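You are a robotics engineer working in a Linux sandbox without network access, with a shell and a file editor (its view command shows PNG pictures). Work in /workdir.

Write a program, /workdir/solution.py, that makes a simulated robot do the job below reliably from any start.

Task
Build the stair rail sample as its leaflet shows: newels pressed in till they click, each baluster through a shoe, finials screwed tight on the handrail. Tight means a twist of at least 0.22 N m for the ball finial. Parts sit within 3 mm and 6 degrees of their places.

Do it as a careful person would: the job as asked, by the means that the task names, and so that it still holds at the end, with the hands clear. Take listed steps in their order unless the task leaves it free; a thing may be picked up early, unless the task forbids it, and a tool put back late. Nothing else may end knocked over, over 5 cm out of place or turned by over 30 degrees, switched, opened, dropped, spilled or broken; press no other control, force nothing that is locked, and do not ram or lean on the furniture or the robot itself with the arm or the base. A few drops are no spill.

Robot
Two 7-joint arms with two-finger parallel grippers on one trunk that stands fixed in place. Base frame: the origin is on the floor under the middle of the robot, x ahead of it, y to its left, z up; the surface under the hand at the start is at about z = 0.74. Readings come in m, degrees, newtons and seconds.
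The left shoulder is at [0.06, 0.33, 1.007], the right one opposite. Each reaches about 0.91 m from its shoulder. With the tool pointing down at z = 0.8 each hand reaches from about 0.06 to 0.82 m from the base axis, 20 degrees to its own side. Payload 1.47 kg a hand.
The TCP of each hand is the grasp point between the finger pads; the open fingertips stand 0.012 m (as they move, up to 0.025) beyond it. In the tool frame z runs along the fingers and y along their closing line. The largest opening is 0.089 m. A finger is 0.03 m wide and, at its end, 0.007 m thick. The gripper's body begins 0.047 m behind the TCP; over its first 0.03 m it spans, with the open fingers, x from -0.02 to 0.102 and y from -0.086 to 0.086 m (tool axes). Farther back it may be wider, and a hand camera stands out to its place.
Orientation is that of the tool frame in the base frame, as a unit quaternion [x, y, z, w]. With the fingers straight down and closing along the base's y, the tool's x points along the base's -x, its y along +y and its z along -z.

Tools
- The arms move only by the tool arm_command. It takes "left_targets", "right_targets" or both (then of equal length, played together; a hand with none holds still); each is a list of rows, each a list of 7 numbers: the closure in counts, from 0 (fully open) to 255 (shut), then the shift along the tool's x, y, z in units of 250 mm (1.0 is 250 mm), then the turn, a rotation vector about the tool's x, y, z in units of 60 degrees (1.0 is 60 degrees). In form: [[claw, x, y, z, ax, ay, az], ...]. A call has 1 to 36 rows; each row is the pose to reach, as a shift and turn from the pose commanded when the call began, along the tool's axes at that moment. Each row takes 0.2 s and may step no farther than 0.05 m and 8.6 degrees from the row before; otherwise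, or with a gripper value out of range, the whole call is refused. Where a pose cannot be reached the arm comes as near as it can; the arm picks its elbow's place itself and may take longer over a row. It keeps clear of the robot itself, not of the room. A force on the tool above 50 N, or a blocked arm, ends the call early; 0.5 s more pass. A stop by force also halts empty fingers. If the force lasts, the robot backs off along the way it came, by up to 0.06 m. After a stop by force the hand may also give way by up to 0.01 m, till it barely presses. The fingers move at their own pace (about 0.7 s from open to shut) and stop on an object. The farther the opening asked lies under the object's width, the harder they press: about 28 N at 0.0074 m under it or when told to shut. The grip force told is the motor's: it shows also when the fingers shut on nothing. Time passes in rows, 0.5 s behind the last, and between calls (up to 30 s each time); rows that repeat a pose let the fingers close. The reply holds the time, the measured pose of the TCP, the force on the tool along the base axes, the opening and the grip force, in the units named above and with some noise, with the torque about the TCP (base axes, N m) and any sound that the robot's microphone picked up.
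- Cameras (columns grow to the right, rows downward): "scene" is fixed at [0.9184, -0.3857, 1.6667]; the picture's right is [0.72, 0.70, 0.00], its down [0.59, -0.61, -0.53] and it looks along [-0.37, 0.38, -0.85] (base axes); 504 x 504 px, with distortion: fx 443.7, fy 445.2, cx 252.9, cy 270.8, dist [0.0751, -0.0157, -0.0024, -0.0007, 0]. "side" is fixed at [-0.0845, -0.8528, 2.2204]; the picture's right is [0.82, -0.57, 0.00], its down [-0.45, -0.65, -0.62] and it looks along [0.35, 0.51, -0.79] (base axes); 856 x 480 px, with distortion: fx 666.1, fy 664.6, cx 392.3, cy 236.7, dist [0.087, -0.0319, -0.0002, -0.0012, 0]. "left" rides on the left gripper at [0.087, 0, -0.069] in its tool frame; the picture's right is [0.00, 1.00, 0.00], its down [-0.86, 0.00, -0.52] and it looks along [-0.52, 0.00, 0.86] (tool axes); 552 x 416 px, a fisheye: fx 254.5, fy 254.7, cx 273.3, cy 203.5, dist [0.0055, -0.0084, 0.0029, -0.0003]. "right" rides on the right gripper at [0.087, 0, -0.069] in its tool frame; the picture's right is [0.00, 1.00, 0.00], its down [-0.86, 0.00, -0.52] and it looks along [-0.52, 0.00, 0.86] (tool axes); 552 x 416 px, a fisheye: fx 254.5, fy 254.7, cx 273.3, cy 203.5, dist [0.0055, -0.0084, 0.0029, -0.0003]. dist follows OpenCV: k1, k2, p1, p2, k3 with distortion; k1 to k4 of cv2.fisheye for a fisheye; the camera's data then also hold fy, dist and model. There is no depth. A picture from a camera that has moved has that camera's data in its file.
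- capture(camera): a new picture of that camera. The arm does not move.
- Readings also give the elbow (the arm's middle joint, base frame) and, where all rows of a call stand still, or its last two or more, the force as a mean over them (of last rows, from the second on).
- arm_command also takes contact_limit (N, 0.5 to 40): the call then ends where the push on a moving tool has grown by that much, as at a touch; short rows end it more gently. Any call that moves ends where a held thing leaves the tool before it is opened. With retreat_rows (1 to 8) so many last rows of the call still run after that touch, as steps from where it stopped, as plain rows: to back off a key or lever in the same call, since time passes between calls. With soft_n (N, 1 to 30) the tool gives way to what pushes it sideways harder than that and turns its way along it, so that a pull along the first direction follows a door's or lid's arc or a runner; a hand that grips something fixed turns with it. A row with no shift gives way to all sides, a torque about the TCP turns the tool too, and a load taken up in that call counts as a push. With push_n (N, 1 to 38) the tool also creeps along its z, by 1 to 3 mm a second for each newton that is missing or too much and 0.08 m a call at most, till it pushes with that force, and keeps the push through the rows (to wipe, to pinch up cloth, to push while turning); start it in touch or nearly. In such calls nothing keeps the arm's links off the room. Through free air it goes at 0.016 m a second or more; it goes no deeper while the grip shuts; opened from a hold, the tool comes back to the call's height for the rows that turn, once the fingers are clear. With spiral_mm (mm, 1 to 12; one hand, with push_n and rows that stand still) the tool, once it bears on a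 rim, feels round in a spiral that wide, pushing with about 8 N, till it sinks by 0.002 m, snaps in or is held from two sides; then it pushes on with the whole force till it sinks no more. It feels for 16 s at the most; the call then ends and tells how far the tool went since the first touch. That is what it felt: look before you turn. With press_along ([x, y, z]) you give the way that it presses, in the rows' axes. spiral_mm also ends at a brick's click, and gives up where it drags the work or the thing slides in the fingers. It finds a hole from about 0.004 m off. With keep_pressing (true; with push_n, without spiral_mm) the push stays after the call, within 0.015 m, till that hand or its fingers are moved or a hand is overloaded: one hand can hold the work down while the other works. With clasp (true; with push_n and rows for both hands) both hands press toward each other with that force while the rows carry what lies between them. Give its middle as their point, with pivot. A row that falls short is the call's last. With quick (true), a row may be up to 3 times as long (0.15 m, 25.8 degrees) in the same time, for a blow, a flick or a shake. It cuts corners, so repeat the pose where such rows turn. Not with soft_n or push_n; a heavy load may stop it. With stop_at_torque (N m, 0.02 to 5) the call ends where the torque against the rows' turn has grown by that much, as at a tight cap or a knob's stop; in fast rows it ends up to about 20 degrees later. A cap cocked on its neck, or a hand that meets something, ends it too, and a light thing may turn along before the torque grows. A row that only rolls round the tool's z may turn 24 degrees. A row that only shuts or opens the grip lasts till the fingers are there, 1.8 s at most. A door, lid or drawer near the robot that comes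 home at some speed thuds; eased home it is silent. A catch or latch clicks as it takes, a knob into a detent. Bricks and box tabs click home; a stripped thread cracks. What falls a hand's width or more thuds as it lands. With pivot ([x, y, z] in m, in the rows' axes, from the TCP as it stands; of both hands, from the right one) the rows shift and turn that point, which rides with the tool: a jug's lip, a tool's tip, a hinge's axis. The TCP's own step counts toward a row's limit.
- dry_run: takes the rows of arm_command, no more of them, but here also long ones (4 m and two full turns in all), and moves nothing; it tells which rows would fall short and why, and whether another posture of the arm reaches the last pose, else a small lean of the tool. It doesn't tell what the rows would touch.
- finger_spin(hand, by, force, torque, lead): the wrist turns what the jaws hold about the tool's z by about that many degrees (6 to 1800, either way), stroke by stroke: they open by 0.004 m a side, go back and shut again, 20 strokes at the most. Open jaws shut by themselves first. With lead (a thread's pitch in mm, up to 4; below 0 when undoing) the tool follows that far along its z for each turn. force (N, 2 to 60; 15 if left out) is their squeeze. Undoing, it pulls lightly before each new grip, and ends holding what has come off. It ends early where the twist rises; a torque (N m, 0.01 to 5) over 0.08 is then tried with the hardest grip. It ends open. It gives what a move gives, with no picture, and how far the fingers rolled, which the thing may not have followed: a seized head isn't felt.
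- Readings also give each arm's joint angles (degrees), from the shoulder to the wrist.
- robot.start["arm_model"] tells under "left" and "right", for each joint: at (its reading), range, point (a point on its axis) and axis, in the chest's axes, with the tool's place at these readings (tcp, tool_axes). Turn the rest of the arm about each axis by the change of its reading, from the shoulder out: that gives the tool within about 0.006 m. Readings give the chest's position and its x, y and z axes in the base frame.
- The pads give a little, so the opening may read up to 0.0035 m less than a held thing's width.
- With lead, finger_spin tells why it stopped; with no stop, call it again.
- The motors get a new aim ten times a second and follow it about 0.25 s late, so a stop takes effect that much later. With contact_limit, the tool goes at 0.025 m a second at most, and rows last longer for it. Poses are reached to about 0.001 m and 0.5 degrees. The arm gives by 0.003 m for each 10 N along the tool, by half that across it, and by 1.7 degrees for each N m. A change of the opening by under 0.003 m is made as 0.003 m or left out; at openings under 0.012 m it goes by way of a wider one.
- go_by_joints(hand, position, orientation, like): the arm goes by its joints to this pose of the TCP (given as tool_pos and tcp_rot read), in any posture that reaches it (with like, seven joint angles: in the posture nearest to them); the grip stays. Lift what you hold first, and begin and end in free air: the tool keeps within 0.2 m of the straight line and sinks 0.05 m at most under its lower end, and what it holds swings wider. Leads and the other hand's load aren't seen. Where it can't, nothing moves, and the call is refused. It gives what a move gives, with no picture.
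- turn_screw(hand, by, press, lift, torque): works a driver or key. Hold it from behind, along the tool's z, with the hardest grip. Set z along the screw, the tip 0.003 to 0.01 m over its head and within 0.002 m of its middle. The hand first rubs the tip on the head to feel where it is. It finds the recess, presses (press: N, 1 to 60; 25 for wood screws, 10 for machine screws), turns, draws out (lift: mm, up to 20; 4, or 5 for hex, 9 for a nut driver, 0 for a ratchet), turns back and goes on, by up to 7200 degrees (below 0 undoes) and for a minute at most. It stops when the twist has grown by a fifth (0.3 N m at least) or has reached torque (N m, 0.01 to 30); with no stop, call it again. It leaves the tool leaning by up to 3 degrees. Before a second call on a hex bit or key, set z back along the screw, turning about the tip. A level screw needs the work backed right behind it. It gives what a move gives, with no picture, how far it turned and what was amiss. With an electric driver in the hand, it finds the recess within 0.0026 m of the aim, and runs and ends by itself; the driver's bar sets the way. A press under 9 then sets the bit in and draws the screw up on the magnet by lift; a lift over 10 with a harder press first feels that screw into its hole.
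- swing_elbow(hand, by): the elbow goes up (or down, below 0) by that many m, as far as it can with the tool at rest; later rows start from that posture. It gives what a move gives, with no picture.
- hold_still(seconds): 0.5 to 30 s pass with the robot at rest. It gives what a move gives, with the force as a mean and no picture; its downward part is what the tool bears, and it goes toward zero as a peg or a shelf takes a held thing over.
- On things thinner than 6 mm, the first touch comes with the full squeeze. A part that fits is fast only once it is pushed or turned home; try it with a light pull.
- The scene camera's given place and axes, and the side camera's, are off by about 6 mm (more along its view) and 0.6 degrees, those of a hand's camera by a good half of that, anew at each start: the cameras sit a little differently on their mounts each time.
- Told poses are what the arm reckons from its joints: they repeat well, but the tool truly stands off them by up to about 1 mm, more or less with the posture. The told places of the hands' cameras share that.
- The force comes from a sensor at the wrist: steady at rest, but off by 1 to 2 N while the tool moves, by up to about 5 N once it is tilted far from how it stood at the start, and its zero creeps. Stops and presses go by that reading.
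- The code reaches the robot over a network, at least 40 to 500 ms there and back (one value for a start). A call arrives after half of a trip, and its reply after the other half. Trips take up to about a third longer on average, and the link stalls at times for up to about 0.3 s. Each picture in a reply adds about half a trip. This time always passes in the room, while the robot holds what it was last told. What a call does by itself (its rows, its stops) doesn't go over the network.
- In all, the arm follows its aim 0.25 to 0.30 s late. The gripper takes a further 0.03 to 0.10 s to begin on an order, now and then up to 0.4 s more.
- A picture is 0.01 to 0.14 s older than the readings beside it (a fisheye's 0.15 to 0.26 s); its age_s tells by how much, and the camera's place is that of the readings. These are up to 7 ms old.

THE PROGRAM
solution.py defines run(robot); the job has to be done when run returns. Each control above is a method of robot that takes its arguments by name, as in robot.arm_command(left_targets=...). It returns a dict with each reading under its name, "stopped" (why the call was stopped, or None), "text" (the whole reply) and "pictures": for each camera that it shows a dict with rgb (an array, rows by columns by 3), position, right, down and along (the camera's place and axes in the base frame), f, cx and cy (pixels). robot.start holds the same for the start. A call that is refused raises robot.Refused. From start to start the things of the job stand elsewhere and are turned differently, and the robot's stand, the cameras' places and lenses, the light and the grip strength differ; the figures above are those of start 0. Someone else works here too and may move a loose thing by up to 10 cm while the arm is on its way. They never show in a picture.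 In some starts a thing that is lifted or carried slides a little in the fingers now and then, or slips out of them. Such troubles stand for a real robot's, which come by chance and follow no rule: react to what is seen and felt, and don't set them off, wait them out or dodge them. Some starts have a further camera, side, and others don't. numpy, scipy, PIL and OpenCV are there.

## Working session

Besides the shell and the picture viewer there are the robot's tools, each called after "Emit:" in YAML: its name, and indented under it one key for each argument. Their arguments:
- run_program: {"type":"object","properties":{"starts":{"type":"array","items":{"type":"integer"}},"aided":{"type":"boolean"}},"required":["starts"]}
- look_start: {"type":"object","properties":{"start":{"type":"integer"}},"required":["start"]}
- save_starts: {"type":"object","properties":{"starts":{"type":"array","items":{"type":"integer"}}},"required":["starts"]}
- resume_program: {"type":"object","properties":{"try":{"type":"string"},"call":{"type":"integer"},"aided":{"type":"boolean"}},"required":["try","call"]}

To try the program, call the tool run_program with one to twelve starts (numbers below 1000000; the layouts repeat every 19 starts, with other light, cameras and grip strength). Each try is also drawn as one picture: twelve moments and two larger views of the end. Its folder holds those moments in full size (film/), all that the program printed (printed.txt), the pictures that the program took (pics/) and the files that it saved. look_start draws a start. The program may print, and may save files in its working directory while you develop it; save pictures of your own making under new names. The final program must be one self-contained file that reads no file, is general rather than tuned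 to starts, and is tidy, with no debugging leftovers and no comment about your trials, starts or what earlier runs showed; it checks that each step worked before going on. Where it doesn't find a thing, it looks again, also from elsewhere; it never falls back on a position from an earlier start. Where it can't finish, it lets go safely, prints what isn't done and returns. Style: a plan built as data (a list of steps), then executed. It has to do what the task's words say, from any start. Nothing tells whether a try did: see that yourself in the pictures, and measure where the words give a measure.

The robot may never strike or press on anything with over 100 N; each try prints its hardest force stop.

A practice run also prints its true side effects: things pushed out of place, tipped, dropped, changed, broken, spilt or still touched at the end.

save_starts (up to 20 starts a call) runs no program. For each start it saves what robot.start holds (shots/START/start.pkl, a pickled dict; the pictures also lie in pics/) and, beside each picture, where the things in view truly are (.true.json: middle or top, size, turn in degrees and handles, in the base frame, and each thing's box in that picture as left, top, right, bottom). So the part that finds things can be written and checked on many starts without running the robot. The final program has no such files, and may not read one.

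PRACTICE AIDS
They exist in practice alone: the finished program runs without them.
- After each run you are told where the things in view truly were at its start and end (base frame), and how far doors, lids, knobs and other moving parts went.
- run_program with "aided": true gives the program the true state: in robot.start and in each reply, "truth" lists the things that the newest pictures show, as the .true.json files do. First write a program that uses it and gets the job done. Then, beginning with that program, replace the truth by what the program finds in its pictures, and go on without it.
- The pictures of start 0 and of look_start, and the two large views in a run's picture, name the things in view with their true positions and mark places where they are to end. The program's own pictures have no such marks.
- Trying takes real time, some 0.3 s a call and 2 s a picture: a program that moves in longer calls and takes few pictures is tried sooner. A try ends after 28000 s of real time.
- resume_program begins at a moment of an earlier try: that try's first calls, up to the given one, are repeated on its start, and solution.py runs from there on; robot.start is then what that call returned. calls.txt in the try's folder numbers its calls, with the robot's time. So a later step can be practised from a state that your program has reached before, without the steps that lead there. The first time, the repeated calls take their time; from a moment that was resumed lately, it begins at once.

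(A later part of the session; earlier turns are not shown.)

```bash
cd /workdir; cat src/65_layout.py; cat src/60_hand.py
```

```text
# ---------------------------------------------------------------- choosing moves

# Where a part belongs on the base (mm). It goes onto the hosts within span of it; looks are spots (x, z) of the
# base that have to be seen beforehand, as the laden hand's camera misses them.
Place = namedtuple("Place", "name x z host span looks", defaults=("nothing", 0, ()))
RAIL = [Place("shoe rail", 0, 32)]
SHOES = [Place("shoe", x, 48, "shoe rail", 102) for x in BALUSTER_HOLES]
BALUSTERS = [Place(kind + " baluster", x, 8, "shoe rail", 102)
             for kind, x in zip(("twisted", "knuckle", "knuckle", "twisted"), BALUSTER_HOLES)]
NEWELS = [Place(kind + " newel", x, 10, looks=((x, 32),)) for kind, x in zip(("white", "oak"), NEWEL_HOLES)]
SKIRTS = [Place(kind + " skirt", x, 32, "newel") for kind, x in zip(("white", "oak"), NEWEL_HOLES)]
TOP = [Place("handrail", 0, 190, "newel", 170, tuple((x, 200) for x in NEWEL_HOLES))]
FINIALS = [Place("finial", x, 230, "newel") for x in NEWEL_HOLES]
PLACES = RAIL + SHOES + BALUSTERS + NEWELS + SKIRTS + TOP + FINIALS


class Layout:
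    """The things on the table, and the moves by which a part gets to its place."""

    def __init__(self, hands):
        self.hands, self.parts, self.ground, self.rng = hands, [], None, np.random.default_rng(0)

    @property
    def base(self):
        return self.named("base")[0]

    def named(self, name):
        return [part for part in self.parts if part.name == name]

    def without(self, *parts):
        return [part for part in self.parts if part not in parts]

    def built_at(self, place):
        return next((part for part in self.parts if part.place is place and part.seat is not None), None)

    def loose_for(self, place, parts):
        """The loose parts that may go to the place, those that were laid ready for it first."""
        fitting = [part for part in parts if part.name == place.name and part.seat is None]
        return [part for part in fitting if part.place is place] or [part for part in fitting if not part.place] \
            or fitting

    def seat_of(self, place):
        return self.base.pose @ shift(place.x * MM, 0, place.z * MM)

    def mark_ground(self):
        """Notes the stretch of the table on which things may be put down."""
        corners = [carry(part.pose, part.shape.corners)[:, :2] for part in self.without(*self.named("leaflet"))]
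        self.ground = cv2.convexHull(np.concatenate(corners).astype(np.float32))

    def sites(self, part, place):
        """The part's present site and its seat, among the things as they will stand when its turn comes."""
        others = self.without(part)
        for earlier in PLACES[:PLACES.index(place)]:
            for used in [] if self.built_at(earlier) else self.loose_for(earlier, others)[:1]:
                others[others.index(used)] = Part("", used.shape, self.seat_of(earlier))
        seat = shift(z=HANDLING[part.shape].slide) @ self.seat_of(place)
        return Site(part, part.pose, others), Site(part, seat, others, is_seat=True)

    def direct_move(self, place):
        best = None
        for part in self.loose_for(place, self.parts):
            best = best_move(self.hands, *self.sites(part, place), best.cost if best else np.inf) or best
        return best

    def detour(self, place):
        """A move to somewhere on the table: of a part for the place, else of one that stands in its way."""
        options = self.loose_for(place, self.parts)
        for part in options:
            move = self.relay(part, self.sites(part, place)[1])
            if move:
                return move
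        for blocker in filter(None, map(self.blocker_of, options)):
            own = next(place for place in PLACES if place.name == blocker.name and not self.built_at(place))
            move = self.relay(blocker, self.sites(blocker, own)[1])
            if move:
                return move
        return None

    def blocker_of(self, part):
        """A loose part that keeps the hands from this one, or None."""
        loose = sorted((other for other in self.without(part) if other.seat is None and other.shape in HANDLING),
                       key=lambda other: np.linalg.norm(other.middle[:2] - part.middle[:2]))
        for count in range(len(loose) + 1):
            if Site(part, part.pose, self.without(part, *loose[:count])).is_open(self.hands):
                return loose[count - 1] if count else None
        return None

    def resting_places(self, part):
        """Poses on free ground in which the part would lie still, as they come by chance, with their gaps."""
        rests = [rest for kind in RESTS[part.shape] for rest in kind if rest.steady]
        room = joined(placed(other.pose, other.shape.boxes) for other in self.without(part))
        for _ in range(8000):
            pose = rests[self.rng.integers(len(rests))].at(*self.rng.uniform(*AREA.T), self.rng.uniform(0, 360))
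            corners = carry(pose, part.shape.corners[::3])
            if all(cv2.pointPolygonTest(self.ground, corner[:2], True) > 0.015 for corner in corners):
                gap = gaps(*placed(pose, part.shape.boxes), room, 0.1).min()
                if gap > 0.025:
                    yield pose, gap

    def relay(self, part, there, spare=1):
        """The first of two moves that bring the part to there; with a spare move, at need the first of three."""
        here = Site(part, part.pose, self.without(part))
        best, below, handiest = None, np.inf, (np.inf, None)
        for count, (pose, gap) in enumerate(itertools.islice(self.resting_places(part), 150 * here.is_open(self.hands))):
            cramped = 2 * np.exp(-gap / 0.025)
            second = best_move(self.hands, Site(part, pose, there.others), there, below - cramped - 1)
            if second:
                between = Site(part, pose, here.others)
                handiest = min(handiest, (second.cost + cramped, between), key=lambda item: item[0])
                first = best_move(self.hands, here, between, below - cramped - second.cost)
                if first:
                    best, below = first, first.cost + second.cost + cramped
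            if best and count > 30:
                break
        if not best and spare and handiest[1]:
            return self.relay(part, handiest[1], spare - 1)
        return best

# ---------------------------------------------------------------- moving the hands

class Trouble(Exception):
    """Something did not go as planned; a fresh look and another try may mend it."""
    part = None


class Lost(Trouble):
    """A part is not where it was believed to be."""

    def __init__(self, part, how="is not where it was"):
        super().__init__(f"the {part.name} {how}")
        self.part = part


WIDEST = 0.0889
CAMERA = shift(0.08665, 0, -0.0693) @ turn("z", 90) @ turn("x", -31.13)


class Hand(Arm):
    """An arm at work: sends its moves, keeps its readings and takes its pictures.

    tool is the measured pose and aim the commanded one, both as its camera reckons them. way_out lists
    the poses through which the hand can leave a tight place.
    """

    def __init__(self, robot, name):
        super().__init__(name, robot.start)
        self.robot, self.side = robot, 1 if name == "left" else -1
        self.mount, self.colour, self.offset = np.eye(4), None, np.zeros(3)
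        self.claw, self.way_out = 0, []
        self.held, self.grip, self.origin = None, None, None
        self.note(robot.start)

    def note(self, reply, way=None):
        """Takes in a reply; way is the (start, end) of the commanded move, where the aim is known to follow it."""
        def reading(key):
            return reply[f"{self.name}_{key}"]
        self.tool = frame(Rotation.from_quat(reading("tcp_rot")).as_matrix(), reading("tool_pos") + self.offset)
        self.joints, self.opening = np.radians(reading("joint angles")), reading("grip_width")
        self.force, self.torque = np.array(reading("force")), np.array(reading("wrist_torque"))
        self.stopped, self.text = reply.get("stopped"), reply.get("text", "")
        if way is None:
            self.aim = self.tool
        else:
            self.aim = min(line(*way, 0.0002), key=lambda pose: distance(pose, self.tool)) if self.stopped else way[1]
        if self.held:
            part, self.held.pose = self.held, self.tool @ self.grip
            if self.opening < self.origin.width / 2 or "left the tool" in str(self.stopped):
                self.held = None
                raise Lost(part, "slipped out of the fingers")

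    def hold(self, part, origin):
        """Notes that the part is in the fingers, and the visit at which it was taken."""
        self.held, self.grip, self.origin = part, inverse(self.tool) @ part.pose, origin

    def play(self, poses, **options):
        """Runs through the poses, a row each, and tells whether it came to the end."""
        for first in range(0, len(poses), 36):
            some = np.array(poses[first:first + 36])
            steps = inverse(self.aim) @ some
            rows = np.c_[np.full(len(steps), self.claw), steps[:, :3, 3] / 0.25,
                         Rotation.from_matrix(steps[:, :3, :3]).as_rotvec(degrees=True) / 60]
            self.note(self.robot.arm_command(**{self.name + "_targets": rows.tolist()}, **options), (self.aim, some[-1]))
            if self.stopped:
                return False
        return True

    def move(self, pose, step=0.015, **options):
        return self.play(line(self.aim, pose, step), **options)

    def open_to(self, opening):
        claw = int(np.clip(round(255 * (1 - opening / WIDEST)), 0, 255))
        if claw != self.claw:
            self.claw = claw
            self.play([self.aim])

    def wait(self, seconds=0.5):
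        self.note(self.robot.hold_still(seconds=seconds), (self.aim, self.aim))

    def back_out(self):
        while self.way_out:
            self.move(self.way_out.pop(0), 0.01)

    def go(self, tool, joints):
        """One leg in joint space, halved where it bows far out; where it is refused, the same way in rows."""
        way = np.linspace(self.joints, joints, 11)
        tools = self.chain.forward(way)[0]
        places = tools[:, :3, 3]
        if np.linalg.norm(places - np.linspace(*places[[0, -1]], 11), axis=1).max() > 0.16 \
                or places[:, 2].min() < places[[0, -1], 2].min() - 0.035:
            self.go(tools[5], way[5])
            return self.go(tool, joints)
        try:
            reply = self.robot.go_by_joints(
                hand=self.name, position=(tool[:3, 3] - self.offset).tolist(),
                orientation=Rotation.from_matrix(tool[:3, :3]).as_quat().tolist(), like=np.degrees(joints).tolist())
            self.note(reply, None if reply["stopped"] else (tool, tool))
        except self.robot.Refused:
            self.play([*self.chain.forward(self.between(self.joints, joints, 0.025))[0][1:-1], tool])
        if self.stopped or distance(self.tool, tool) > 0.008:
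            self.aim = self.tool
            raise Trouble(f"the {self.name} hand did not get through: {self.stopped}")

    def travel(self, stop, room):
        load = self.held and placed(self.grip, self.held.shape.boxes)
        tries = (self.route(self.joints, stop.joints, self.opening, room, load, margin)
                 for margin in (0.02, 0.02, 0.015, 0.01))
        corners = next((corners for corners in tries if corners is not None), None)
        if corners is None:
            raise Trouble(f"no clear way for the {self.name} hand")
        for joints in corners[1:-1]:
            self.go(self.chain.forward(joints)[0][0], joints)
        self.go(*stop)

    def look(self):
        self.wait()
        picture = self.robot.capture(camera=self.name)["pictures"][self.name]
        seen = told_pose(picture) @ inverse(CAMERA)
        change = seen[:3, 3] - self.tool[:3, 3]
        self.offset, self.aim, self.tool = self.offset + change, shift(*change) @ self.aim, seen
        if self.held:
            self.held.pose = self.tool @ self.grip
        return View(picture, self.tool, self.opening, self.mount, self.colour)
```

```bash
cd /workdir; cat src/50_plan.py; cat src/45_arm.py
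```

```text
# ---------------------------------------------------------------- planning grasps and paths

FURNITURE = box_table([(200, 1600, -900, 900, 600, TABLE / MM), (-120, 180, -480, 480, 600, 765),
                       (-100, 30, -50, 50, 600, 1700), (1060, 1600, -900, 900, 600, 1000),
                       (0, 1600, 860, 1000, 600, 1700), (0, 1600, -1000, -860, 600, 1700)])
COLUMNS = box_table([(-10, 130, y - 70, y + 70, 740, 1080) for y in (-330, 330)])
RETREATS = [(0.07, 0), (0.05, 0.04), (0.02, 0.06), (0.045, 0), (0.1, 0), (0.07, 0.07), (0.13, 0), (0.02, 0.11)]

Grasps = namedtuple("Grasps", "tools costs width")
Stop = namedtuple("Stop", "tool joints")
Visit = namedtuple("Visit", "pose tool width opening outside raised")
Move = namedtuple("Move", "part arm take leave cost")


class Handling:
    """How a shape is gripped and how it goes into its seat, in millimetres.

    It is gripped across its y on patches (x0, x1, z0, z1), at need also across its diagonal. heart is where the
    pads had best be and need the least area they cover. hover is the height over the seat for a last look, slide
    what it goes by its own weight and play how far it may be off and still go in. It is lowered till it is pushed
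    back with touch newtons; with less than home to go, it has found its way in. ends are the places along a long
    part that need a look of their own. most_lean limits how the hand may stand at the seat.
    """

    def __init__(self, shape, width, patches, heart, need, hover, home, play, slide=0, touch=6, ends=(),
                 leans=range(-180, 180, 5), diagonal=None, most_lean=91):
        self.shape, self.touch, self.ends, self.most_lean = shape, touch, ends, most_lean
        self.hover, self.home, self.play, self.slide = hover * MM, home * MM, play * MM, slide * MM
        self.sides = np.array(shape.alike()[::max(1, shape.turns // 12)])
        groups = [self._group(lean, patch, heart, need, width * MM) for lean in leans for patch in patches]
        for lean in leans if diagonal else []:
            tools, costs, _ = self._group(lean, (-3, 3, *patches[0][2:]), heart, 0.75 * need, diagonal * MM)
            groups.append(Grasps(turn("z", 45) @ tools, costs + 2, diagonal * MM))
        self.groups = [group for group in groups if len(group.tools)]

    @staticmethod
    def _group(lean, patch, heart, need, width):
        """The grasps on one patch at one lean, the cheapest first."""
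        (x0, x1, z0, z1), tip = patch, finger_tip(width) / MM
        spots = np.stack(np.meshgrid(np.linspace(x0, x1, 15), 0, np.linspace(z0, z1, 15)), -1).reshape(-1, 3)
        centred = tool_pose(np.clip([heart[0], 0, heart[1]], spots.min(0), spots.max(0)), 0, lean)
        offsets = np.stack(np.meshgrid([-16, -10, -5, 0, 5, 10, 16], 0, np.arange(-tip - 8, 15, 1.5)), -1)
        offsets = offsets.reshape(-1, 3)
        x, _, z = np.moveaxis(carry(inverse(centred), spots) - offsets[:, None], -1, 0)
        touched = (np.abs(x) < 14) & (z < tip - 1) & (z > tip - 36)
        area = touched.mean(1) * (x1 - x0) * (z1 - z0) + 1e-9
        off = np.linalg.norm((touched @ spots)[:, ::2] / (touched.sum(1)[:, None] + 1e-9) - heart, axis=1)
        costs = 1.5 * need / area + off / 60 + np.abs(offsets[:, 0]) / 40 + np.abs(offsets[:, 2] + 5) / 100
        order = np.argsort(costs)
        order = order[area[order] > need]
        tools = np.tile(centred, (len(order), 1, 1))
        tools[:, :3, 3] = carry(centred, offsets[order]) * MM
        return Grasps(tools, costs[order], width)


UPRIGHT = range(-60, 61, 5)
ON_NEWEL = dict(width=42, heart=(0, 158), need=330, hover=37, home=10, play=1.2)
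ON_BALUSTER = dict(width=12.7, patches=[(-6, 6, 152, 182), (-6, 6, 40, 78)], heart=(0, 168), need=150, hover=90,
                   home=12, play=0.9)
ON_SKIRT = dict(width=59, patches=[(-29, 29, 0, 17.5)], heart=(0, 9), need=70, hover=223, home=10, play=1.2, slide=20)
HANDLING = {handling.shape: handling for handling in [
    Handling(SHOE_RAIL, 46, [(-14, 14, 0, 16)], (0, 8), 150, hover=30, home=6, play=1, touch=4, leans=UPRIGHT),
    Handling(HANDRAIL, 50, [(-14, 14, 9, 33)], (0, 20), 330, hover=68, home=3, play=1, touch=3, ends=NEWEL_HOLES,
             leans=UPRIGHT),
    Handling(SHOE, 32, [(-16, 16, 0, 9.5)], (0, 5), 28, hover=25, home=10, play=1, diagonal=45),
    Handling(TWISTED, **ON_BALUSTER), Handling(KNUCKLE, **ON_BALUSTER),
    Handling(WHITE_NEWEL, patches=[(-21, 21, 135, 178), (-21, 21, 85, 125), (-21, 21, 25, 62)], **ON_NEWEL),
    Handling(OAK_NEWEL, patches=[(-21, 21, 148, 178), (-21, 21, 25, 62)], **ON_NEWEL),
    Handling(WHITE_SKIRT, **ON_SKIRT), Handling(OAK_SKIRT, **ON_SKIRT),
    Handling(FINIAL, 35, [(-4, 4, 30.4, 38.4)], (0, 34.4), 55, hover=48, home=10.5, play=1.2, touch=4, most_lean=1)]}


def room_of(parts, *more):
    return joined([FURNITURE, COLUMNS, *more, *(placed(part.pose, part.shape.boxes) for part in parts)])


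def hand_gaps(tools, opening, room, far=0.02):
    """The least gap of the fingers and of the rest of the hand to the room, for each tool pose."""
    poses, halves = box_table(gripper_rows(opening))
    found = gaps(tools[:, None] @ poses, halves, room, far)
    return found[:, :4].min(1), found[:, 4:].min(1)


def near(room, point, radius):
    keep = point_gaps(point[None], room)[0] < radius
    return room[0][keep], room[1][keep]


def lean_of(tools):
    """Radians by which tools lean away from pointing straight down."""
    return np.arccos(np.clip(-tools[..., 2, 2], -1, 1))


class Site:
    """A pose at which a part is taken or left, among other things. The ways to hold it are keyed (side, group).

    A seat is entered from the part's hover, any other site from where the part is free of its surroundings.
    """

    def __init__(self, part, pose, others, is_seat=False):
        shape = part.shape
        self.part, self.pose, self.others, self.handling = part, pose, others, HANDLING[shape]
        self.around, self.room = room_of(others), room_of([*others, Part("", shape, pose)])
        self.close = near(self.room, carry(pose, shape.middle), 0.35)
        self.rise = self.handling.hover - self.handling.slide if is_seat else 0.02 + next(
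            z for z in np.arange(0.005, 1, 0.005)
            if gaps(*placed(shift(z=z) @ pose, shape.boxes), self.around).min() > 0.0015)
        self.firsts = (pose @ self.handling.sides)[:, None] @ np.array([g.tools[0] for g in self.handling.groups])
        self.usable = (np.abs(self.firsts[..., 2, 1]) < 0.2) & \
            (lean_of(self.firsts) < np.radians(self.handling.most_lean if is_seat else 91))
        self._postures, self._costs, self._crowding, self._visits = {}, {}, {}, {}

    def costs(self, arm):
        """What each key costs the arm as far as is known: 0 before it is tried, infinite where it is of no use."""
        return self._costs.setdefault(arm, np.where(self.usable, 0.0, np.inf))

    def reach(self, arm, groups):
        """Works out the arm's postures for the groups that are marked True."""
        costs = self.costs(arm)
        new = (costs == 0) & groups
        if new.any():
            postures, strains = arm.chain.postures(self.firsts[new])
            costs[new] = strains + 0.35 * lean_of(self.firsts[new]) ** 2
            self._postures.update({(arm, tuple(key)): posture for key, posture in zip(np.argwhere(new), postures)})

    def keys(self, arm):
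        """(key, posture, cost) of the ways to hold it that the arm has been found to reach."""
        costs = self.costs(arm)
        return [(key, self._postures[arm, key], costs[key])
                for key in map(tuple, np.argwhere((costs > 0) & np.isfinite(costs)))]

    def tools(self, key):
        return self.pose @ self.handling.sides[key[0]] @ self.handling.groups[key[1]].tools

    def crowding(self, key):
        """For each grasp of a key: what its lack of room costs, and the opening with which to come and go."""
        if key not in self._crowding:
            tools, width = self.tools(key), self.handling.groups[key[1]].width
            costs, openings = np.full(len(tools), np.inf), np.zeros(len(tools))
            shut = hand_gaps(tools, width, near(self.around, tools[0, :3, 3], 0.12), 0.004)[0]
            for play, penalty in ((0.005, 0), (0.0025, 0.7)):
                tried = np.flatnonzero(np.isinf(costs) & (shut > 0.0014))
                fingers, body = hand_gaps(tools[tried], width + 2 * play, self.close)
                fingers = np.minimum(fingers, shut[tried])
                cost = penalty + 2 * np.exp(-np.maximum(body, 0) / 0.005) + np.exp(-np.maximum(fingers, 0) / 0.001)
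                costs[tried] = np.where((fingers > 0.0014) & (body > 0.004), cost, np.inf)
                openings[tried] = width + 2 * play
            self._crowding[key] = costs, openings
            for table in self._costs.values() if np.isinf(costs).all() else []:
                table[key] = np.inf
        return self._crowding[key]

    def visit(self, arm, key, grasp):
        """The ways of the empty and of the laden hand at a grasp, or None where they are not clear."""
        if (arm, key, grasp) not in self._visits:
            self._visits[arm, key, grasp] = self._visit(arm, key, grasp)
        if self._visits[arm, key, grasp] is None:
            self.costs(arm)[key] = np.inf
        return self._visits[arm, key, grasp]

    def _visit(self, arm, key, grasp):
        tool, opening, width = self.tools(key)[grasp], self.crowding(key)[1][grasp], self.handling.groups[key[1]].width
        joints, arrived = arm.chain.solve(tool, self._postures[arm, key], limits=Chain.EASY)
        lifted = line(tool, shift(z=self.rise) @ tool)
        laden = arm.sweep(joints[0], lifted, width, self.around) if arrived[0] else None
        for back, up in [] if laden is None else RETREATS:
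            outside = shift(z=up) @ tool @ shift(z=-back)
            empty = arm.sweep(joints[0], line(tool, outside, 0.01), opening, self.room)
            if empty is not None and all(arm.clearance(empty[-1:], wide, self.room) > 0.007
                                         for wide in (opening, 0.012, 0.04, 0.07)):
                return Visit(self.pose, tool, width, opening, Stop(outside, empty[-1]), Stop(lifted[-1], laden[-1]))
        return None

    def is_open(self, arms):
        """Whether any hand gets at the part."""
        for arm in arms:
            self.reach(arm, True)
            for key, _, _ in self.keys(arm):
                costs = self.crowding(key)[0] + self.handling.groups[key[1]].costs
                if np.isfinite(costs.min()) and self.visit(arm, key, costs.argmin()):
                    return True
        return False


def best_move(arms, here, there, below=np.inf):
    """The cheapest move of one hand between two sites, or None; leave.pose is the part's pose at its end."""
    handling, ranked, best, routeless = here.handling, [], None, set()
    for arm in arms:
        for site, other in ((here, there), (there, here)):
            site.reach(arm, np.isfinite(other.costs(arm)).any(0))
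        ends = {}
        for key, last, cost in there.keys(arm):
            ends.setdefault(key[1], []).append((key, last, cost))
        for key, first, cost in here.keys(arm):
            ranked += [(cost + more + 0.1 * np.abs(first - last).max(), arm, key, end)
                       for end, last, more in ends.get(key[1], [])]
    ranked.sort(key=lambda item: item[0] + handling.groups[item[2][1]].costs[0])
    for cost, arm, key, end in ranked:
        own = handling.groups[key[1]].costs
        if cost + own[0] > below - 0.15:
            break
        if (arm, key) in routeless or np.isinf(here.costs(arm)[key] + there.costs(arm)[end]) \
                or np.isinf(here.crowding(key)[0]).all():
            continue
        costs = cost + own + here.crowding(key)[0] + there.crowding(end)[0]
        grasp = costs.argmin()
        take = here.visit(arm, key, grasp) if costs[grasp] < below else None
        leave = take and there.visit(arm, end, grasp)
        if leave:
            load = placed(inverse(take.tool) @ here.pose, handling.shape.boxes)
            if arm.route(take.raised.joints, leave.raised.joints, take.width, here.around, load) is None:
                routeless.add((arm, key))
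                continue
            pose = there.pose @ handling.sides[end[0]] @ inverse(handling.sides[key[0]])
            best, below = Move(here.part, arm, take, leave._replace(pose=pose), costs[grasp]), costs[grasp]
    return best

class Arm:
    """What the planner knows of an arm: its chain, its posture and the other arm."""

    def __init__(self, name, start):
        self.name, self.rng = name, np.random.default_rng(0)
        self.chain = Chain(start["arm_model"][name], np.array(start["chest position"]))
        self.joints, self.opening = np.radians(start[name + "_joint angles"]), start[name + "_grip_width"]

    def boxes(self):
        tool = self.chain.forward(self.joints)[0][0]
        cubes = np.array([shift(*point) for point in self.chain.spine(self.joints)[0, ::3]])
        return joined([(cubes, np.full((len(cubes), 3), 0.07)), placed(tool, box_table(gripper_rows(0.089)))])

    def link_gaps(self, joints, room):
        """The gap between the room and the forearm and wrist in each posture."""
        points = self.chain.spine(joints)[:, 12:]
        return point_gaps(points.reshape(-1, 3), room).reshape(len(points), -1).min(1) - Chain.GIRTH

    def clearance(self, joints, opening, room, load=None):
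        """The least gap between the room and the arm, its hand and its load (boxes in the tool frame)."""
        poses, halves = joined([box_table(gripper_rows(opening)), *([load] if load else [])])
        tools = self.chain.forward(joints)[0]
        return min(gaps(tools[:, None] @ poses, halves, room).min(), self.link_gaps(joints, room).min())

    def sweep(self, joints, poses, opening, room):
        """The postures along a short way close to things, or None if it is not clear."""
        fingers, body = hand_gaps(np.array(poses), opening, room)
        if fingers.min() < 0.001 or body.min() < 0.0035:
            return None
        path = self.chain.follow(joints, poses)
        return path if path is not None and self.link_gaps(np.r_[path, [joints]], room).min() > 0.008 else None

    def between(self, first, last, step=0.012):
        """Postures on the straight way in joint space, so close that no point of the hand steps further."""
        count = int(np.abs(last - first) @ [0.7, 0.7, 0.4, 0.6, 0.3, 0.35, 0.2] / step / 1.5) + 2
        return np.linspace(first, last, count)

    def route(self, start, goal, opening, room, load=None, margin=0.02):
        """Postures that lead from start to goal clear of the room, as corners of a path, or None."""
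        ends = np.array([start, goal])
        tools = self.chain.forward(ends)[0]
        stops, seeds = [], []
        for k, rise in itertools.product((0, 1), (0.04, 0.09, 0.16, 0.24, 0.32)):
            inward = unit((self.chain.shoulder - tools[k, :3, 3]) * [1, 1, 0])
            stops += [shift(*inward * pull + [0, 0, rise]) @ tools[k] for pull in (0, 0.04 + rise / 2)]
            seeds += [ends[k]] * 2
        for share in self.rng.random(40):
            seeds.append(ends[0] + share * (ends[1] - ends[0]))
            stops.append(shift(*self.rng.normal((-0.05, 0, 0.15), 0.09)) @ self.chain.forward(seeds[-1])[0][0])
        nodes, arrived = self.chain.solve(np.array(stops), seeds, 20, limits=self.chain.limits * 0.96)
        nodes = np.array([*ends, *(node for node in nodes[arrived & (nodes[:, 3] < Chain.EASY[3, 1])]
                                   if self.clearance(node[None], opening, room, load) > margin)])
        places = self.chain.forward(nodes)[0][:, :3, 3]
        lengths = 0.05 + np.linalg.norm(places[:, None] - places, axis=2) \
            + 0.15 * np.linalg.norm(nodes[:, None] - nodes, axis=2)
        tight = [min(margin, self.clearance(end[None], opening, room, load) - 0.001) for end in ends]
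        checked = set()
        for _ in range(250):
            total, before = dijkstra(lengths, indices=0, return_predecessors=True)
            if np.isinf(total[1]):
                break
            path = [1]
            while path[0]:
                path.insert(0, before[path[0]])
            for a, b in zip(path, path[1:]):
                if (a, b) not in checked:
                    if not self._clear(nodes[a], nodes[b], [tight[n] if n < 2 else margin for n in (a, b)],
                                       margin, opening, room, load):
                        lengths[a, b] = lengths[b, a] = np.inf
                        break
                    checked.add((a, b))
            else:
                return nodes[path]
        return None

    def _clear(self, first, last, tight, margin, opening, room, load):
        """Whether a leg keeps the margin; near its ends, what the ends themselves keep is enough."""
        joints = self.between(first, last)
        places = self.chain.forward(joints)[0][:, :3, 3]
        needs = np.min([least + 0.15 * np.linalg.norm(places - end, axis=1)
                        for least, end in zip(tight, places[[0, -1]])] + [np.full(len(places), margin)], 0)
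        poses, halves = joined([box_table(gripper_rows(opening)), *([load] if load else [])])
        found = np.c_[gaps(self.chain.forward(joints)[0][:, None] @ poses, halves, room, margin),
                      self.link_gaps(joints, room)]
        return bool((found.min(1) >= needs - 1e-9).all())
```

```bash
cd /workdir; cat src/00_head.py src/10_shapes.py
```

```text
"""Builds the stair rail sample with two arms and the cameras on their hands.

The hands survey the table, calibrate their cameras on it and fit edge models to the parts. The plan
is a list of steps; each step looks again, moves one part along a checked path and verifies the result.
Lengths are in metres (part drawings in millimetres), angles in degrees, poses are 4 x 4 matrices.
"""
import itertools
from collections import Counter, namedtuple

import cv2
import numpy as np
from scipy.optimize import least_squares
from scipy.sparse.csgraph import dijkstra
from scipy.spatial.transform import Rotation

MM = 0.001
TABLE = 0.74
HANDS = ("left", "right")


# ---------------------------------------------------------------- geometry

def unit(v):
    v = np.asarray(v, float)
    return v / (np.linalg.norm(v, axis=-1, keepdims=True) + 1e-12)


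def frame(axes=np.eye(3), origin=(0, 0, 0)):
    pose = np.eye(4)
    pose[:3, :3], pose[:3, 3] = axes, origin
    return pose


def shift(x=0.0, y=0.0, z=0.0):
    return frame(origin=(x, y, z))


def turn(axis, degrees):
    return frame(Rotation.from_euler(axis, degrees, degrees=True).as_matrix())


def inverse(pose):
    return frame(pose[:3, :3].T, -pose[:3, :3].T @ pose[:3, 3])


def carry(pose, points):
    return np.asarray(points) @ pose[:3, :3].T + pose[:3, 3]


def squared(axes):
    """The rotation matrix nearest to a rounded one."""
    u, _, vt = np.linalg.svd(np.asarray(axes, float))
    return u @ vt


def nudged(pose, twist, pivot):
    """The pose after a shift twist[:3] and a turn twist[3:] (radians) about the pivot."""
    axes = Rotation.from_rotvec(twist[3:]).as_matrix()
    return frame(axes, pivot + twist[:3] - axes @ pivot) @ pose


def angle_between(a, b):
    """Degrees of turn from one pose to another."""
    cosine = (np.sum(a[:3, :3] * b[:3, :3]) - 1) / 2
    return float(np.degrees(np.arccos(np.clip(cosine, -1, 1))))


def distance(a, b):
    return float(np.linalg.norm(a[:3, 3] - b[:3, 3]))


def yaw_of(tool):
    """The turn of a tool's closing line about the vertical, as tool_pose takes it."""
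    return float(np.degrees(np.arctan2(-tool[0, 1], tool[1, 1])))


def tool_pose(position, yaw, tilt=0.0):
    """A tool that points down, turned by yaw and leaning by tilt (above 0: camera on top)."""
    return shift(*position) @ turn("z", yaw) @ turn("y", 180 + tilt)


def box_table(rows):
    """Boxes given in millimetres as (x0, x1, y0, y1, z0, z1), as (poses, half sizes)."""
    spans = np.array(rows, float).reshape(-1, 3, 2) * MM
    return np.array([shift(*middle) for middle in spans.mean(2)]), np.abs(np.diff(spans)[..., 0]) / 2


def placed(pose, boxes):
    return pose @ boxes[0], boxes[1]


def joined(tables):
    return tuple(np.concatenate(column) for column in zip(*tables))


def within(points, room):
    """The points in the frame of each box of the room, as (axis, point, box)."""
    axes = room[0][:, :3, :3].transpose(2, 1, 0)
    return points @ axes - np.sum(axes * room[0][:, :3, 3].T, 1, keepdims=True)


def point_gaps(points, room):
    """The distance from each point to each box of the room."""
    return np.sqrt(np.sum(np.maximum(np.abs(within(points, room)) - room[1].T[:, None], 0) ** 2, 0))


def gaps(poses, halves, room, far=0.04):
    """For boxes poses[..., k] with half sizes halves[k]: the gap to the nearest box of the room, at most far."""
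    shape, (room_poses, room_halves) = poses.shape[:-2], room
    halves = np.broadcast_to(halves, shape + (3,)).reshape(-1, 3)
    poses = poses.reshape(-1, 4, 4)
    result = np.full(len(poses), far)
    apart = within(poses[:, :3, 3], room)
    outside = np.sum(np.maximum(np.abs(apart) - room_halves.T[:, None], 0) ** 2, 0)
    mine, theirs = np.nonzero(outside < (np.linalg.norm(halves, axis=1)[:, None] + far) ** 2)
    t, a, b = apart[:, mine, theirs].T, room_halves[theirs], halves[mine]
    axes = room_poses[theirs, :3, :3].transpose(0, 2, 1) @ poses[mine, :3, :3]
    size = np.abs(axes)
    gap = np.maximum((np.abs(t) - a - np.einsum("nij,nj->ni", size, b)).max(1),
                     (np.abs(np.einsum("ni,nij->nj", t, axes)) - b - np.einsum("ni,nij->nj", a, size)).max(1))
    i, j = [1, 2, 0], [2, 0, 1]
    across = np.abs(t[:, j, None] * axes[:, i] - t[:, i, None] * axes[:, j]) - a[:, i, None] * size[:, j] \
        - a[:, j, None] * size[:, i] - b[:, None, i] * size[:, :, j] - b[:, None, j] * size[:, :, i]
    length = np.sqrt(np.maximum(1 - axes ** 2, 1e-9))
    np.minimum.at(result, mine, np.maximum(gap, np.where(length > 0.05, across / length, -1).max((1, 2))))
    return result.reshape(shape)


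# ---------------------------------------------------------------- the parts as drawings

def oblong(z, length, width=None, x=0.0, y=0.0):
    a, b = length / 2, (width or length) / 2
    return np.array([[x + a, y + b, z], [x - a, y + b, z], [x - a, y - b, z], [x + a, y - b, z]])


def circle(z, radius, x=0.0, y=0.0, corners=16):
    t = np.arange(corners) * 2 * np.pi / corners
    radius = radius * (1 + 1 / np.cos(np.pi / corners)) / 2
    return np.stack([x + radius * np.cos(t), y + radius * np.sin(t), np.full(corners, float(z))], 1)


def squares(*sections):
    return [oblong(z, side) for z, side in sections]


def turned(*sections, x=0.0, corners=16):
    return [circle(z, radius, x, corners=corners) for z, radius in sections]


def moulding(half_length, *profile):
    """A bar along x; its profile (y, z) runs anticlockwise."""
    return [np.array([[x, y, z] for y, z in profile], float) for x in (-half_length, half_length)]


SILHOUETTE, STEP, CREASE = 0, 1, 2
WOOD, IRON, WHITE, STEEL = range(4)


class Shape:
    """A rigid thing: stacks of rings for its look, marks on its faces and boxes for its bulk.

    solids: (material, rings); marks: (outline, face normal, is the inside brighter); hollow: rings of a bore.
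    """

    def __init__(self, solids, boxes, marks=(), hollow=None, spacing=3.0, turns=1):
        self.material = solids[0][0]
        self.boxes = box_table(boxes)
        self.turns = turns
        self.labels = [np.array(outline) * MM for outline, _, brighter in marks if brighter]
        self._edges, self._hulls = [], []
        for material, rings in solids:
            self._add_solid(material, np.array(rings, float), hollow)
        for outline, normal, brighter in marks:
            self._add_mark(np.array(outline, float), np.array(normal, float), brighter)
        self._sample(spacing)
        most = max(len(hull) for hull in self._hulls)
        self.planes = np.array([np.resize(hull, (most, 4)) for hull in self._hulls]) * [1, 1, 1, MM]
        self.corners = np.concatenate([np.concatenate(rings) for _, rings in solids]) * MM
        self.middle = (self.corners.min(0) + self.corners.max(0)) / 2
        self.radius = np.linalg.norm(self.corners - self.middle, axis=1).max()

    def _add_solid(self, material, rings, hollow):
        axis = unit(rings[-1].mean(0) - rings[0].mean(0))
        normals, centres = self._faces(rings)
        for k in range(len(rings) - 1):
            sides = np.c_[normals[k], np.sum(normals[k] * centres[k], 1)]
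            ends = [[*-axis, -axis @ rings[k, 0]], [*axis, axis @ rings[k + 1, 0]]]
            if hollow is None and axis @ (rings[k + 1, 0] - rings[k, 0]) > 0.01:
                self._hulls.append(np.r_[sides, ends])
        if hollow is None:
            return self._add_skin(material, rings, axis)
        bore = np.array(hollow, float)
        self._add_skin(material, np.r_[bore[:1], rings, bore[::-1]], None)
        sides = np.c_[normals.reshape(-1, 3), np.sum(normals * centres, 2).ravel()]
        for normal, centre in zip(*[faces[0] for faces in self._faces(bore)]):
            self._hulls.append(np.r_[sides, [[*-axis, -axis @ rings[0, 0]], ends[1], [*-normal, -normal @ centre]]])

    @staticmethod
    def _faces(rings):
        beside = np.roll(rings, -1, 1)
        normals = unit(np.cross(beside[1:] - rings[:-1], rings[1:] - beside[:-1]))
        return normals, (rings[:-1] + rings[1:] + beside[:-1] + beside[1:]) / 4

    def _add_skin(self, material, rings, axis):
        """Edges with the two faces that meet there; without an axis the rings close on themselves."""
        normals, centres = self._faces(rings)
        count, corners = rings.shape[:2]
        for k, j in itertools.product(range(count), range(corners)):
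            a, b = rings[k, j], rings[k, (j + 1) % corners]
            if k < count - 1:
                self._edges.append((a, rings[k + 1, j], normals[k, j - 1], normals[k, j],
                                    centres[k, j - 1], centres[k, j], material, corners < 12, 0))
            if axis is None and k == count - 1:
                continue
            below = (normals[k - 1, j], centres[k - 1, j]) if k or axis is None else (-axis, rings[0].mean(0))
            above = (normals[k, j], centres[k, j]) if k < count - 1 else (axis, rings[k].mean(0))
            self._edges.append((a, b, below[0], above[0], below[1], above[1], material, True, 0))

    def _add_mark(self, outline, normal, brighter):
        middle = outline.mean(0)
        for a, b in zip(outline, np.roll(outline, -1, 0)):
            beyond = a + b - middle
            sides = (middle, beyond) if brighter else (beyond, middle)
            self._edges.append((a, b, normal, normal, *sides, self.material, False, 1))

    def _sample(self, spacing):
        a, b, n1, n2, c1, c2, material, crisp, mark = (np.array(column) for column in zip(*self._edges))
        length = np.linalg.norm(b - a, axis=1)
        along = unit(b - a)
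        into = [unit(c - a - along * np.sum((c - a) * along, 1, keepdims=True)) for c in (c1, c2)]
        counts = np.maximum(1, np.round(length / spacing)).astype(int)
        edge = np.repeat(np.arange(len(a)), counts)
        share = np.concatenate([(np.arange(n) + 0.5) / n for n in counts])
        self.points = (a[edge] + (b - a)[edge] * share[:, None]) * MM
        self.along, self.length = along[edge], (length / counts)[edge] * MM
        self.normals, self.into = np.stack([n1, n2], 1)[edge], np.stack(into, 1)[edge]
        self.sharp = (crisp & (np.sum(n1 * n2, 1) < 0.93))[edge]
        self.stuff, self.mark = material[edge], mark[edge] > 0

    def hides(self, eye, points, slack=0.0003):
        """Which of the points lie behind this thing as seen from the eye (all in its own frame)."""
        rays = points - eye
        reach = np.clip((rays @ (self.middle - eye)) / np.sum(rays * rays, 1), 0, 1)
        near = np.linalg.norm(eye + rays * reach[:, None] - self.middle, axis=1) < self.radius
        hidden = np.zeros(len(points), bool)
        if near.any():
            room = (self.planes[..., 3] - slack - self.planes[..., :3] @ eye)[..., None]
            rate = self.planes[..., :3] @ rays[near].T
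            crossing = room / np.where(np.abs(rate) < 1e-12, 1e-12, rate)
            enter = np.where(rate < -1e-12, crossing, 0).max(1)
            leave = np.where(rate > -1e-12, crossing, 1).min(1)
            hidden[near] = (np.maximum(enter, 0) < np.minimum(leave, 1)).any(0)
        return hidden

    def contains(self, points, slack=0.0):
        return ((self.planes[..., :3] @ points.T) < self.planes[..., 3:] + slack).all(1).any(0)

    def alike(self):
        """The turns that leave the thing looking the same."""
        return [turn("z", 360 * k / self.turns) for k in range(self.turns)]


UP, DOWNWARD = (0, 0, 1), (0, 0, -1)
BALUSTER_HOLES, NEWEL_HOLES, DOWELS = (-102, -34, 34, 102), (-170, 170), (-68, 68)


def newel_shape(material, body, marks=()):
    return Shape([*[(material, rings) for rings in body], (material, squares((0, 24), (22, 24))),
                  (STEEL, turned((180, 4), (233, 4), corners=12))],
                 [(-12, 12, -12, 12, 0, 22), (-21, 21, -21, 21, 22, 180), (-4, 4, -4, 4, 180, 233)],
                 marks, spacing=4, turns=4)


def flutes():
    face = [np.array([[21, y - 1.4, 62], [21, y + 1.4, 62], [21, y + 1.4, 162], [21, y - 1.4, 162]])
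            for y in (-9, 0, 9)]
    return [(carry(turn("z", yaw), outline), carry(turn("z", yaw), (1, 0, 0)), False)
            for yaw in (0, 90, 180, 270) for outline in face]


def skirt_shape(material):
    walls = [(-29.5, 29.5, 21.7, 29.5, 0, 26), (-29.5, 29.5, -29.5, -21.7, 0, 26)]
    walls += [(y0, y1, x0, x1, z0, z1) for x0, x1, y0, y1, z0, z1 in walls]
    return Shape([(material, squares((0, 59), (17.5, 59), (26, 49.5)))], walls, hollow=squares((0, 43.5), (26, 43.5)), turns=4)


def baluster_shape(ornament, radius):
    return Shape([(IRON, squares((0, 12.7), (182, 12.7))), (IRON, turned((182, 4), (189, 4), (193, 2), corners=12)),
                  (IRON, turned(*ornament))],
                 [(-6.4, 6.4, -6.4, 6.4, 0, 182), (-4, 4, -4, 4, 182, 193),
                  (-radius, radius, -radius, radius, ornament[0][0], ornament[-1][0])], spacing=4, turns=4)


BASE = Shape(
    [(WOOD, moulding(210, (50, 0), (50, 32), (-58, 32), (-63, 31), (-67, 27), (-68, 22), (-66, 16), (-50, 0))),
     *[(WOOD, turned((32, 4), (47, 4), x=x, corners=12)) for x in DOWELS]],
    [(-210, 210, -68, 50, 0, 32), (-72, -64, -4, 4, 32, 47), (64, 72, -4, 4, 32, 47)],
    [*[(oblong(32, 14, x=x), UP, False) for x in BALUSTER_HOLES],
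     *[(oblong(32, 25.4, x=x), UP, False) for x in NEWEL_HOLES],
     (oblong(32, 132, 17, y=-41.5), UP, True), (oblong(32, 50, 12, x=-172, y=-42), UP, True)], spacing=5)
SHOE_RAIL = Shape(
    [(WOOD, [oblong(0, 273.4, 45.5), oblong(15.6, 273.4, 45.5)])], [(-137, 137, -23, 23, 0, 16)],
    [mark for z, normal in ((16, UP), (0, DOWNWARD)) for mark in
     [*[(oblong(z, 14, x=x), normal, False) for x in BALUSTER_HOLES],
      *[(circle(z, 4.5, x, corners=8), normal, False) for x in DOWELS]]], spacing=4, turns=2)
HALF_RAIL = [(23, 0), (25.8, 19), *[(17.3 + 8.5 * np.cos(t), 31.5 + 8.5 * np.sin(t)) for t in np.radians(range(0, 91, 18))]]
HANDRAIL = Shape(
    [(WOOD, moulding(200, *HALF_RAIL, *[(-y, z) for y, z in HALF_RAIL[::-1]]))],
    [(-200, 200, -26, 26, 0, 40)],
    [(circle(z, 5, x, corners=8), normal, False) for x in NEWEL_HOLES for z, normal in ((40, UP), (0, DOWNWARD))],
    spacing=5, turns=2)
SHOE = Shape([(IRON, squares((0, 32), (9.5, 32), (22, 21)))], [(-16, 16, -16, 16, 0, 22)], spacing=2, turns=4)
TWISTED = baluster_shape(((80, 6), (86, 7.6), (146, 7.6), (152, 6)), 8)
KNUCKLE = baluster_shape(((96, 6.5), (101, 9), (107, 8.5), (115, 13), (121, 13), (129, 8.5), (135, 9), (140, 6.5)), 13)
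WHITE_NEWEL = newel_shape(WHITE, [squares((22, 42), (178, 42), (180, 39))], flutes())
OAK_NEWEL = newel_shape(WOOD, [
    squares((22, 42), (62, 42), (71, 30)), squares((140, 30), (148, 42), (178, 42), (180, 39)),
    turned((71, 14), (75, 17.5), (81, 14), (93, 18.7), (128, 13.5), (135, 17.5), (140, 14))])
WHITE_SKIRT, OAK_SKIRT = skirt_shape(WHITE), skirt_shape(WOOD)
FINIAL = Shape(
    [(WOOD, turned((0, 15.5), (15.2, 15.5), (17, 10),
                   *[(34.4 + 17.6 * np.sin(t), 17.6 * np.cos(t)) for t in np.radians(range(-54, 90, 17))]))],
    [(-14, 14, -14, 14, 0, 18), (-15.5, 15.5, -15.5, 15.5, 18, 52)],
    [(circle(0, 4.5, corners=8), DOWNWARD, False)], spacing=2.5, turns=24)
BALL = np.array([0, 0, 34.4]) * MM
RACK = Shape([(WOOD, [oblong(0, 240, 70), oblong(38, 240, 70)])], [(-120, 120, -35, 35, 0, 38)], spacing=5, turns=2)
STAND = Shape([(WOOD, [oblong(0, 170, 70), oblong(30, 170, 70)])], [(-85, 85, -35, 35, 0, 30)],
              [(oblong(30, 26, x=x), UP, False) for x in (-45, 45)], spacing=5, turns=2)
LEAFLET = Shape(
    [(WHITE, moulding(210, (0, 0), (1, 0), (154, 265.5), (153, 266)))],
    [(-210, 210, 19 * k, 200, 0, 33.3 * (k + 1)) for k in range(8)],
    [([(x, 0.5 * up, 0.866 * up) for x, up in ((9, 21), (193, 21), (193, 73), (9, 73))], (0, -0.866, 0.5), False)],
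    spacing=10)
LEAFLET_PICTURE = Shape([(WOOD, [oblong(z, 195, 60, x=101, y=23) for z in (0, 42)])], [(9, 193, 0, 46, 0, 42)])


def finger_tip(opening):
    """How far the fingertips stand beyond the TCP; the fingers swing on links of 55 mm."""
    return (np.sqrt(55 ** 2 - (opening / MM / 2 - 9) ** 2) - 30) * MM


def gripper_rows(opening):
    """The hand as boxes in the tool frame (millimetres); the first four are the fingers."""
    y, tip = opening / MM / 2, finger_tip(opening) / MM
    side = [(-16, 16, y, y + 8, tip - 12, tip), (-16, 16, y, y + 14, tip - 62, tip - 12),
            (-12, 12, y, y + 24, tip - 75, tip - 50), (-9, 9, 30, y * 0.8 + 54, tip - 105, tip - 62)]
    rows = [row for x0, x1, y0, y1, z0, z1 in side for row in ((x0, x1, y0, y1, z0, z1), (x0, x1, -y1, -y0, z0, z1))]
    return rows + [(-22, 30, -53, 53, -80, -45), (-38, 38, -55, 55, -170, -80), (-58, -30, -20, 20, -122, -82),
                   (72, 113, -16, 16, -100, -65), (35, 90, -12, 12, -130, -85)]
```

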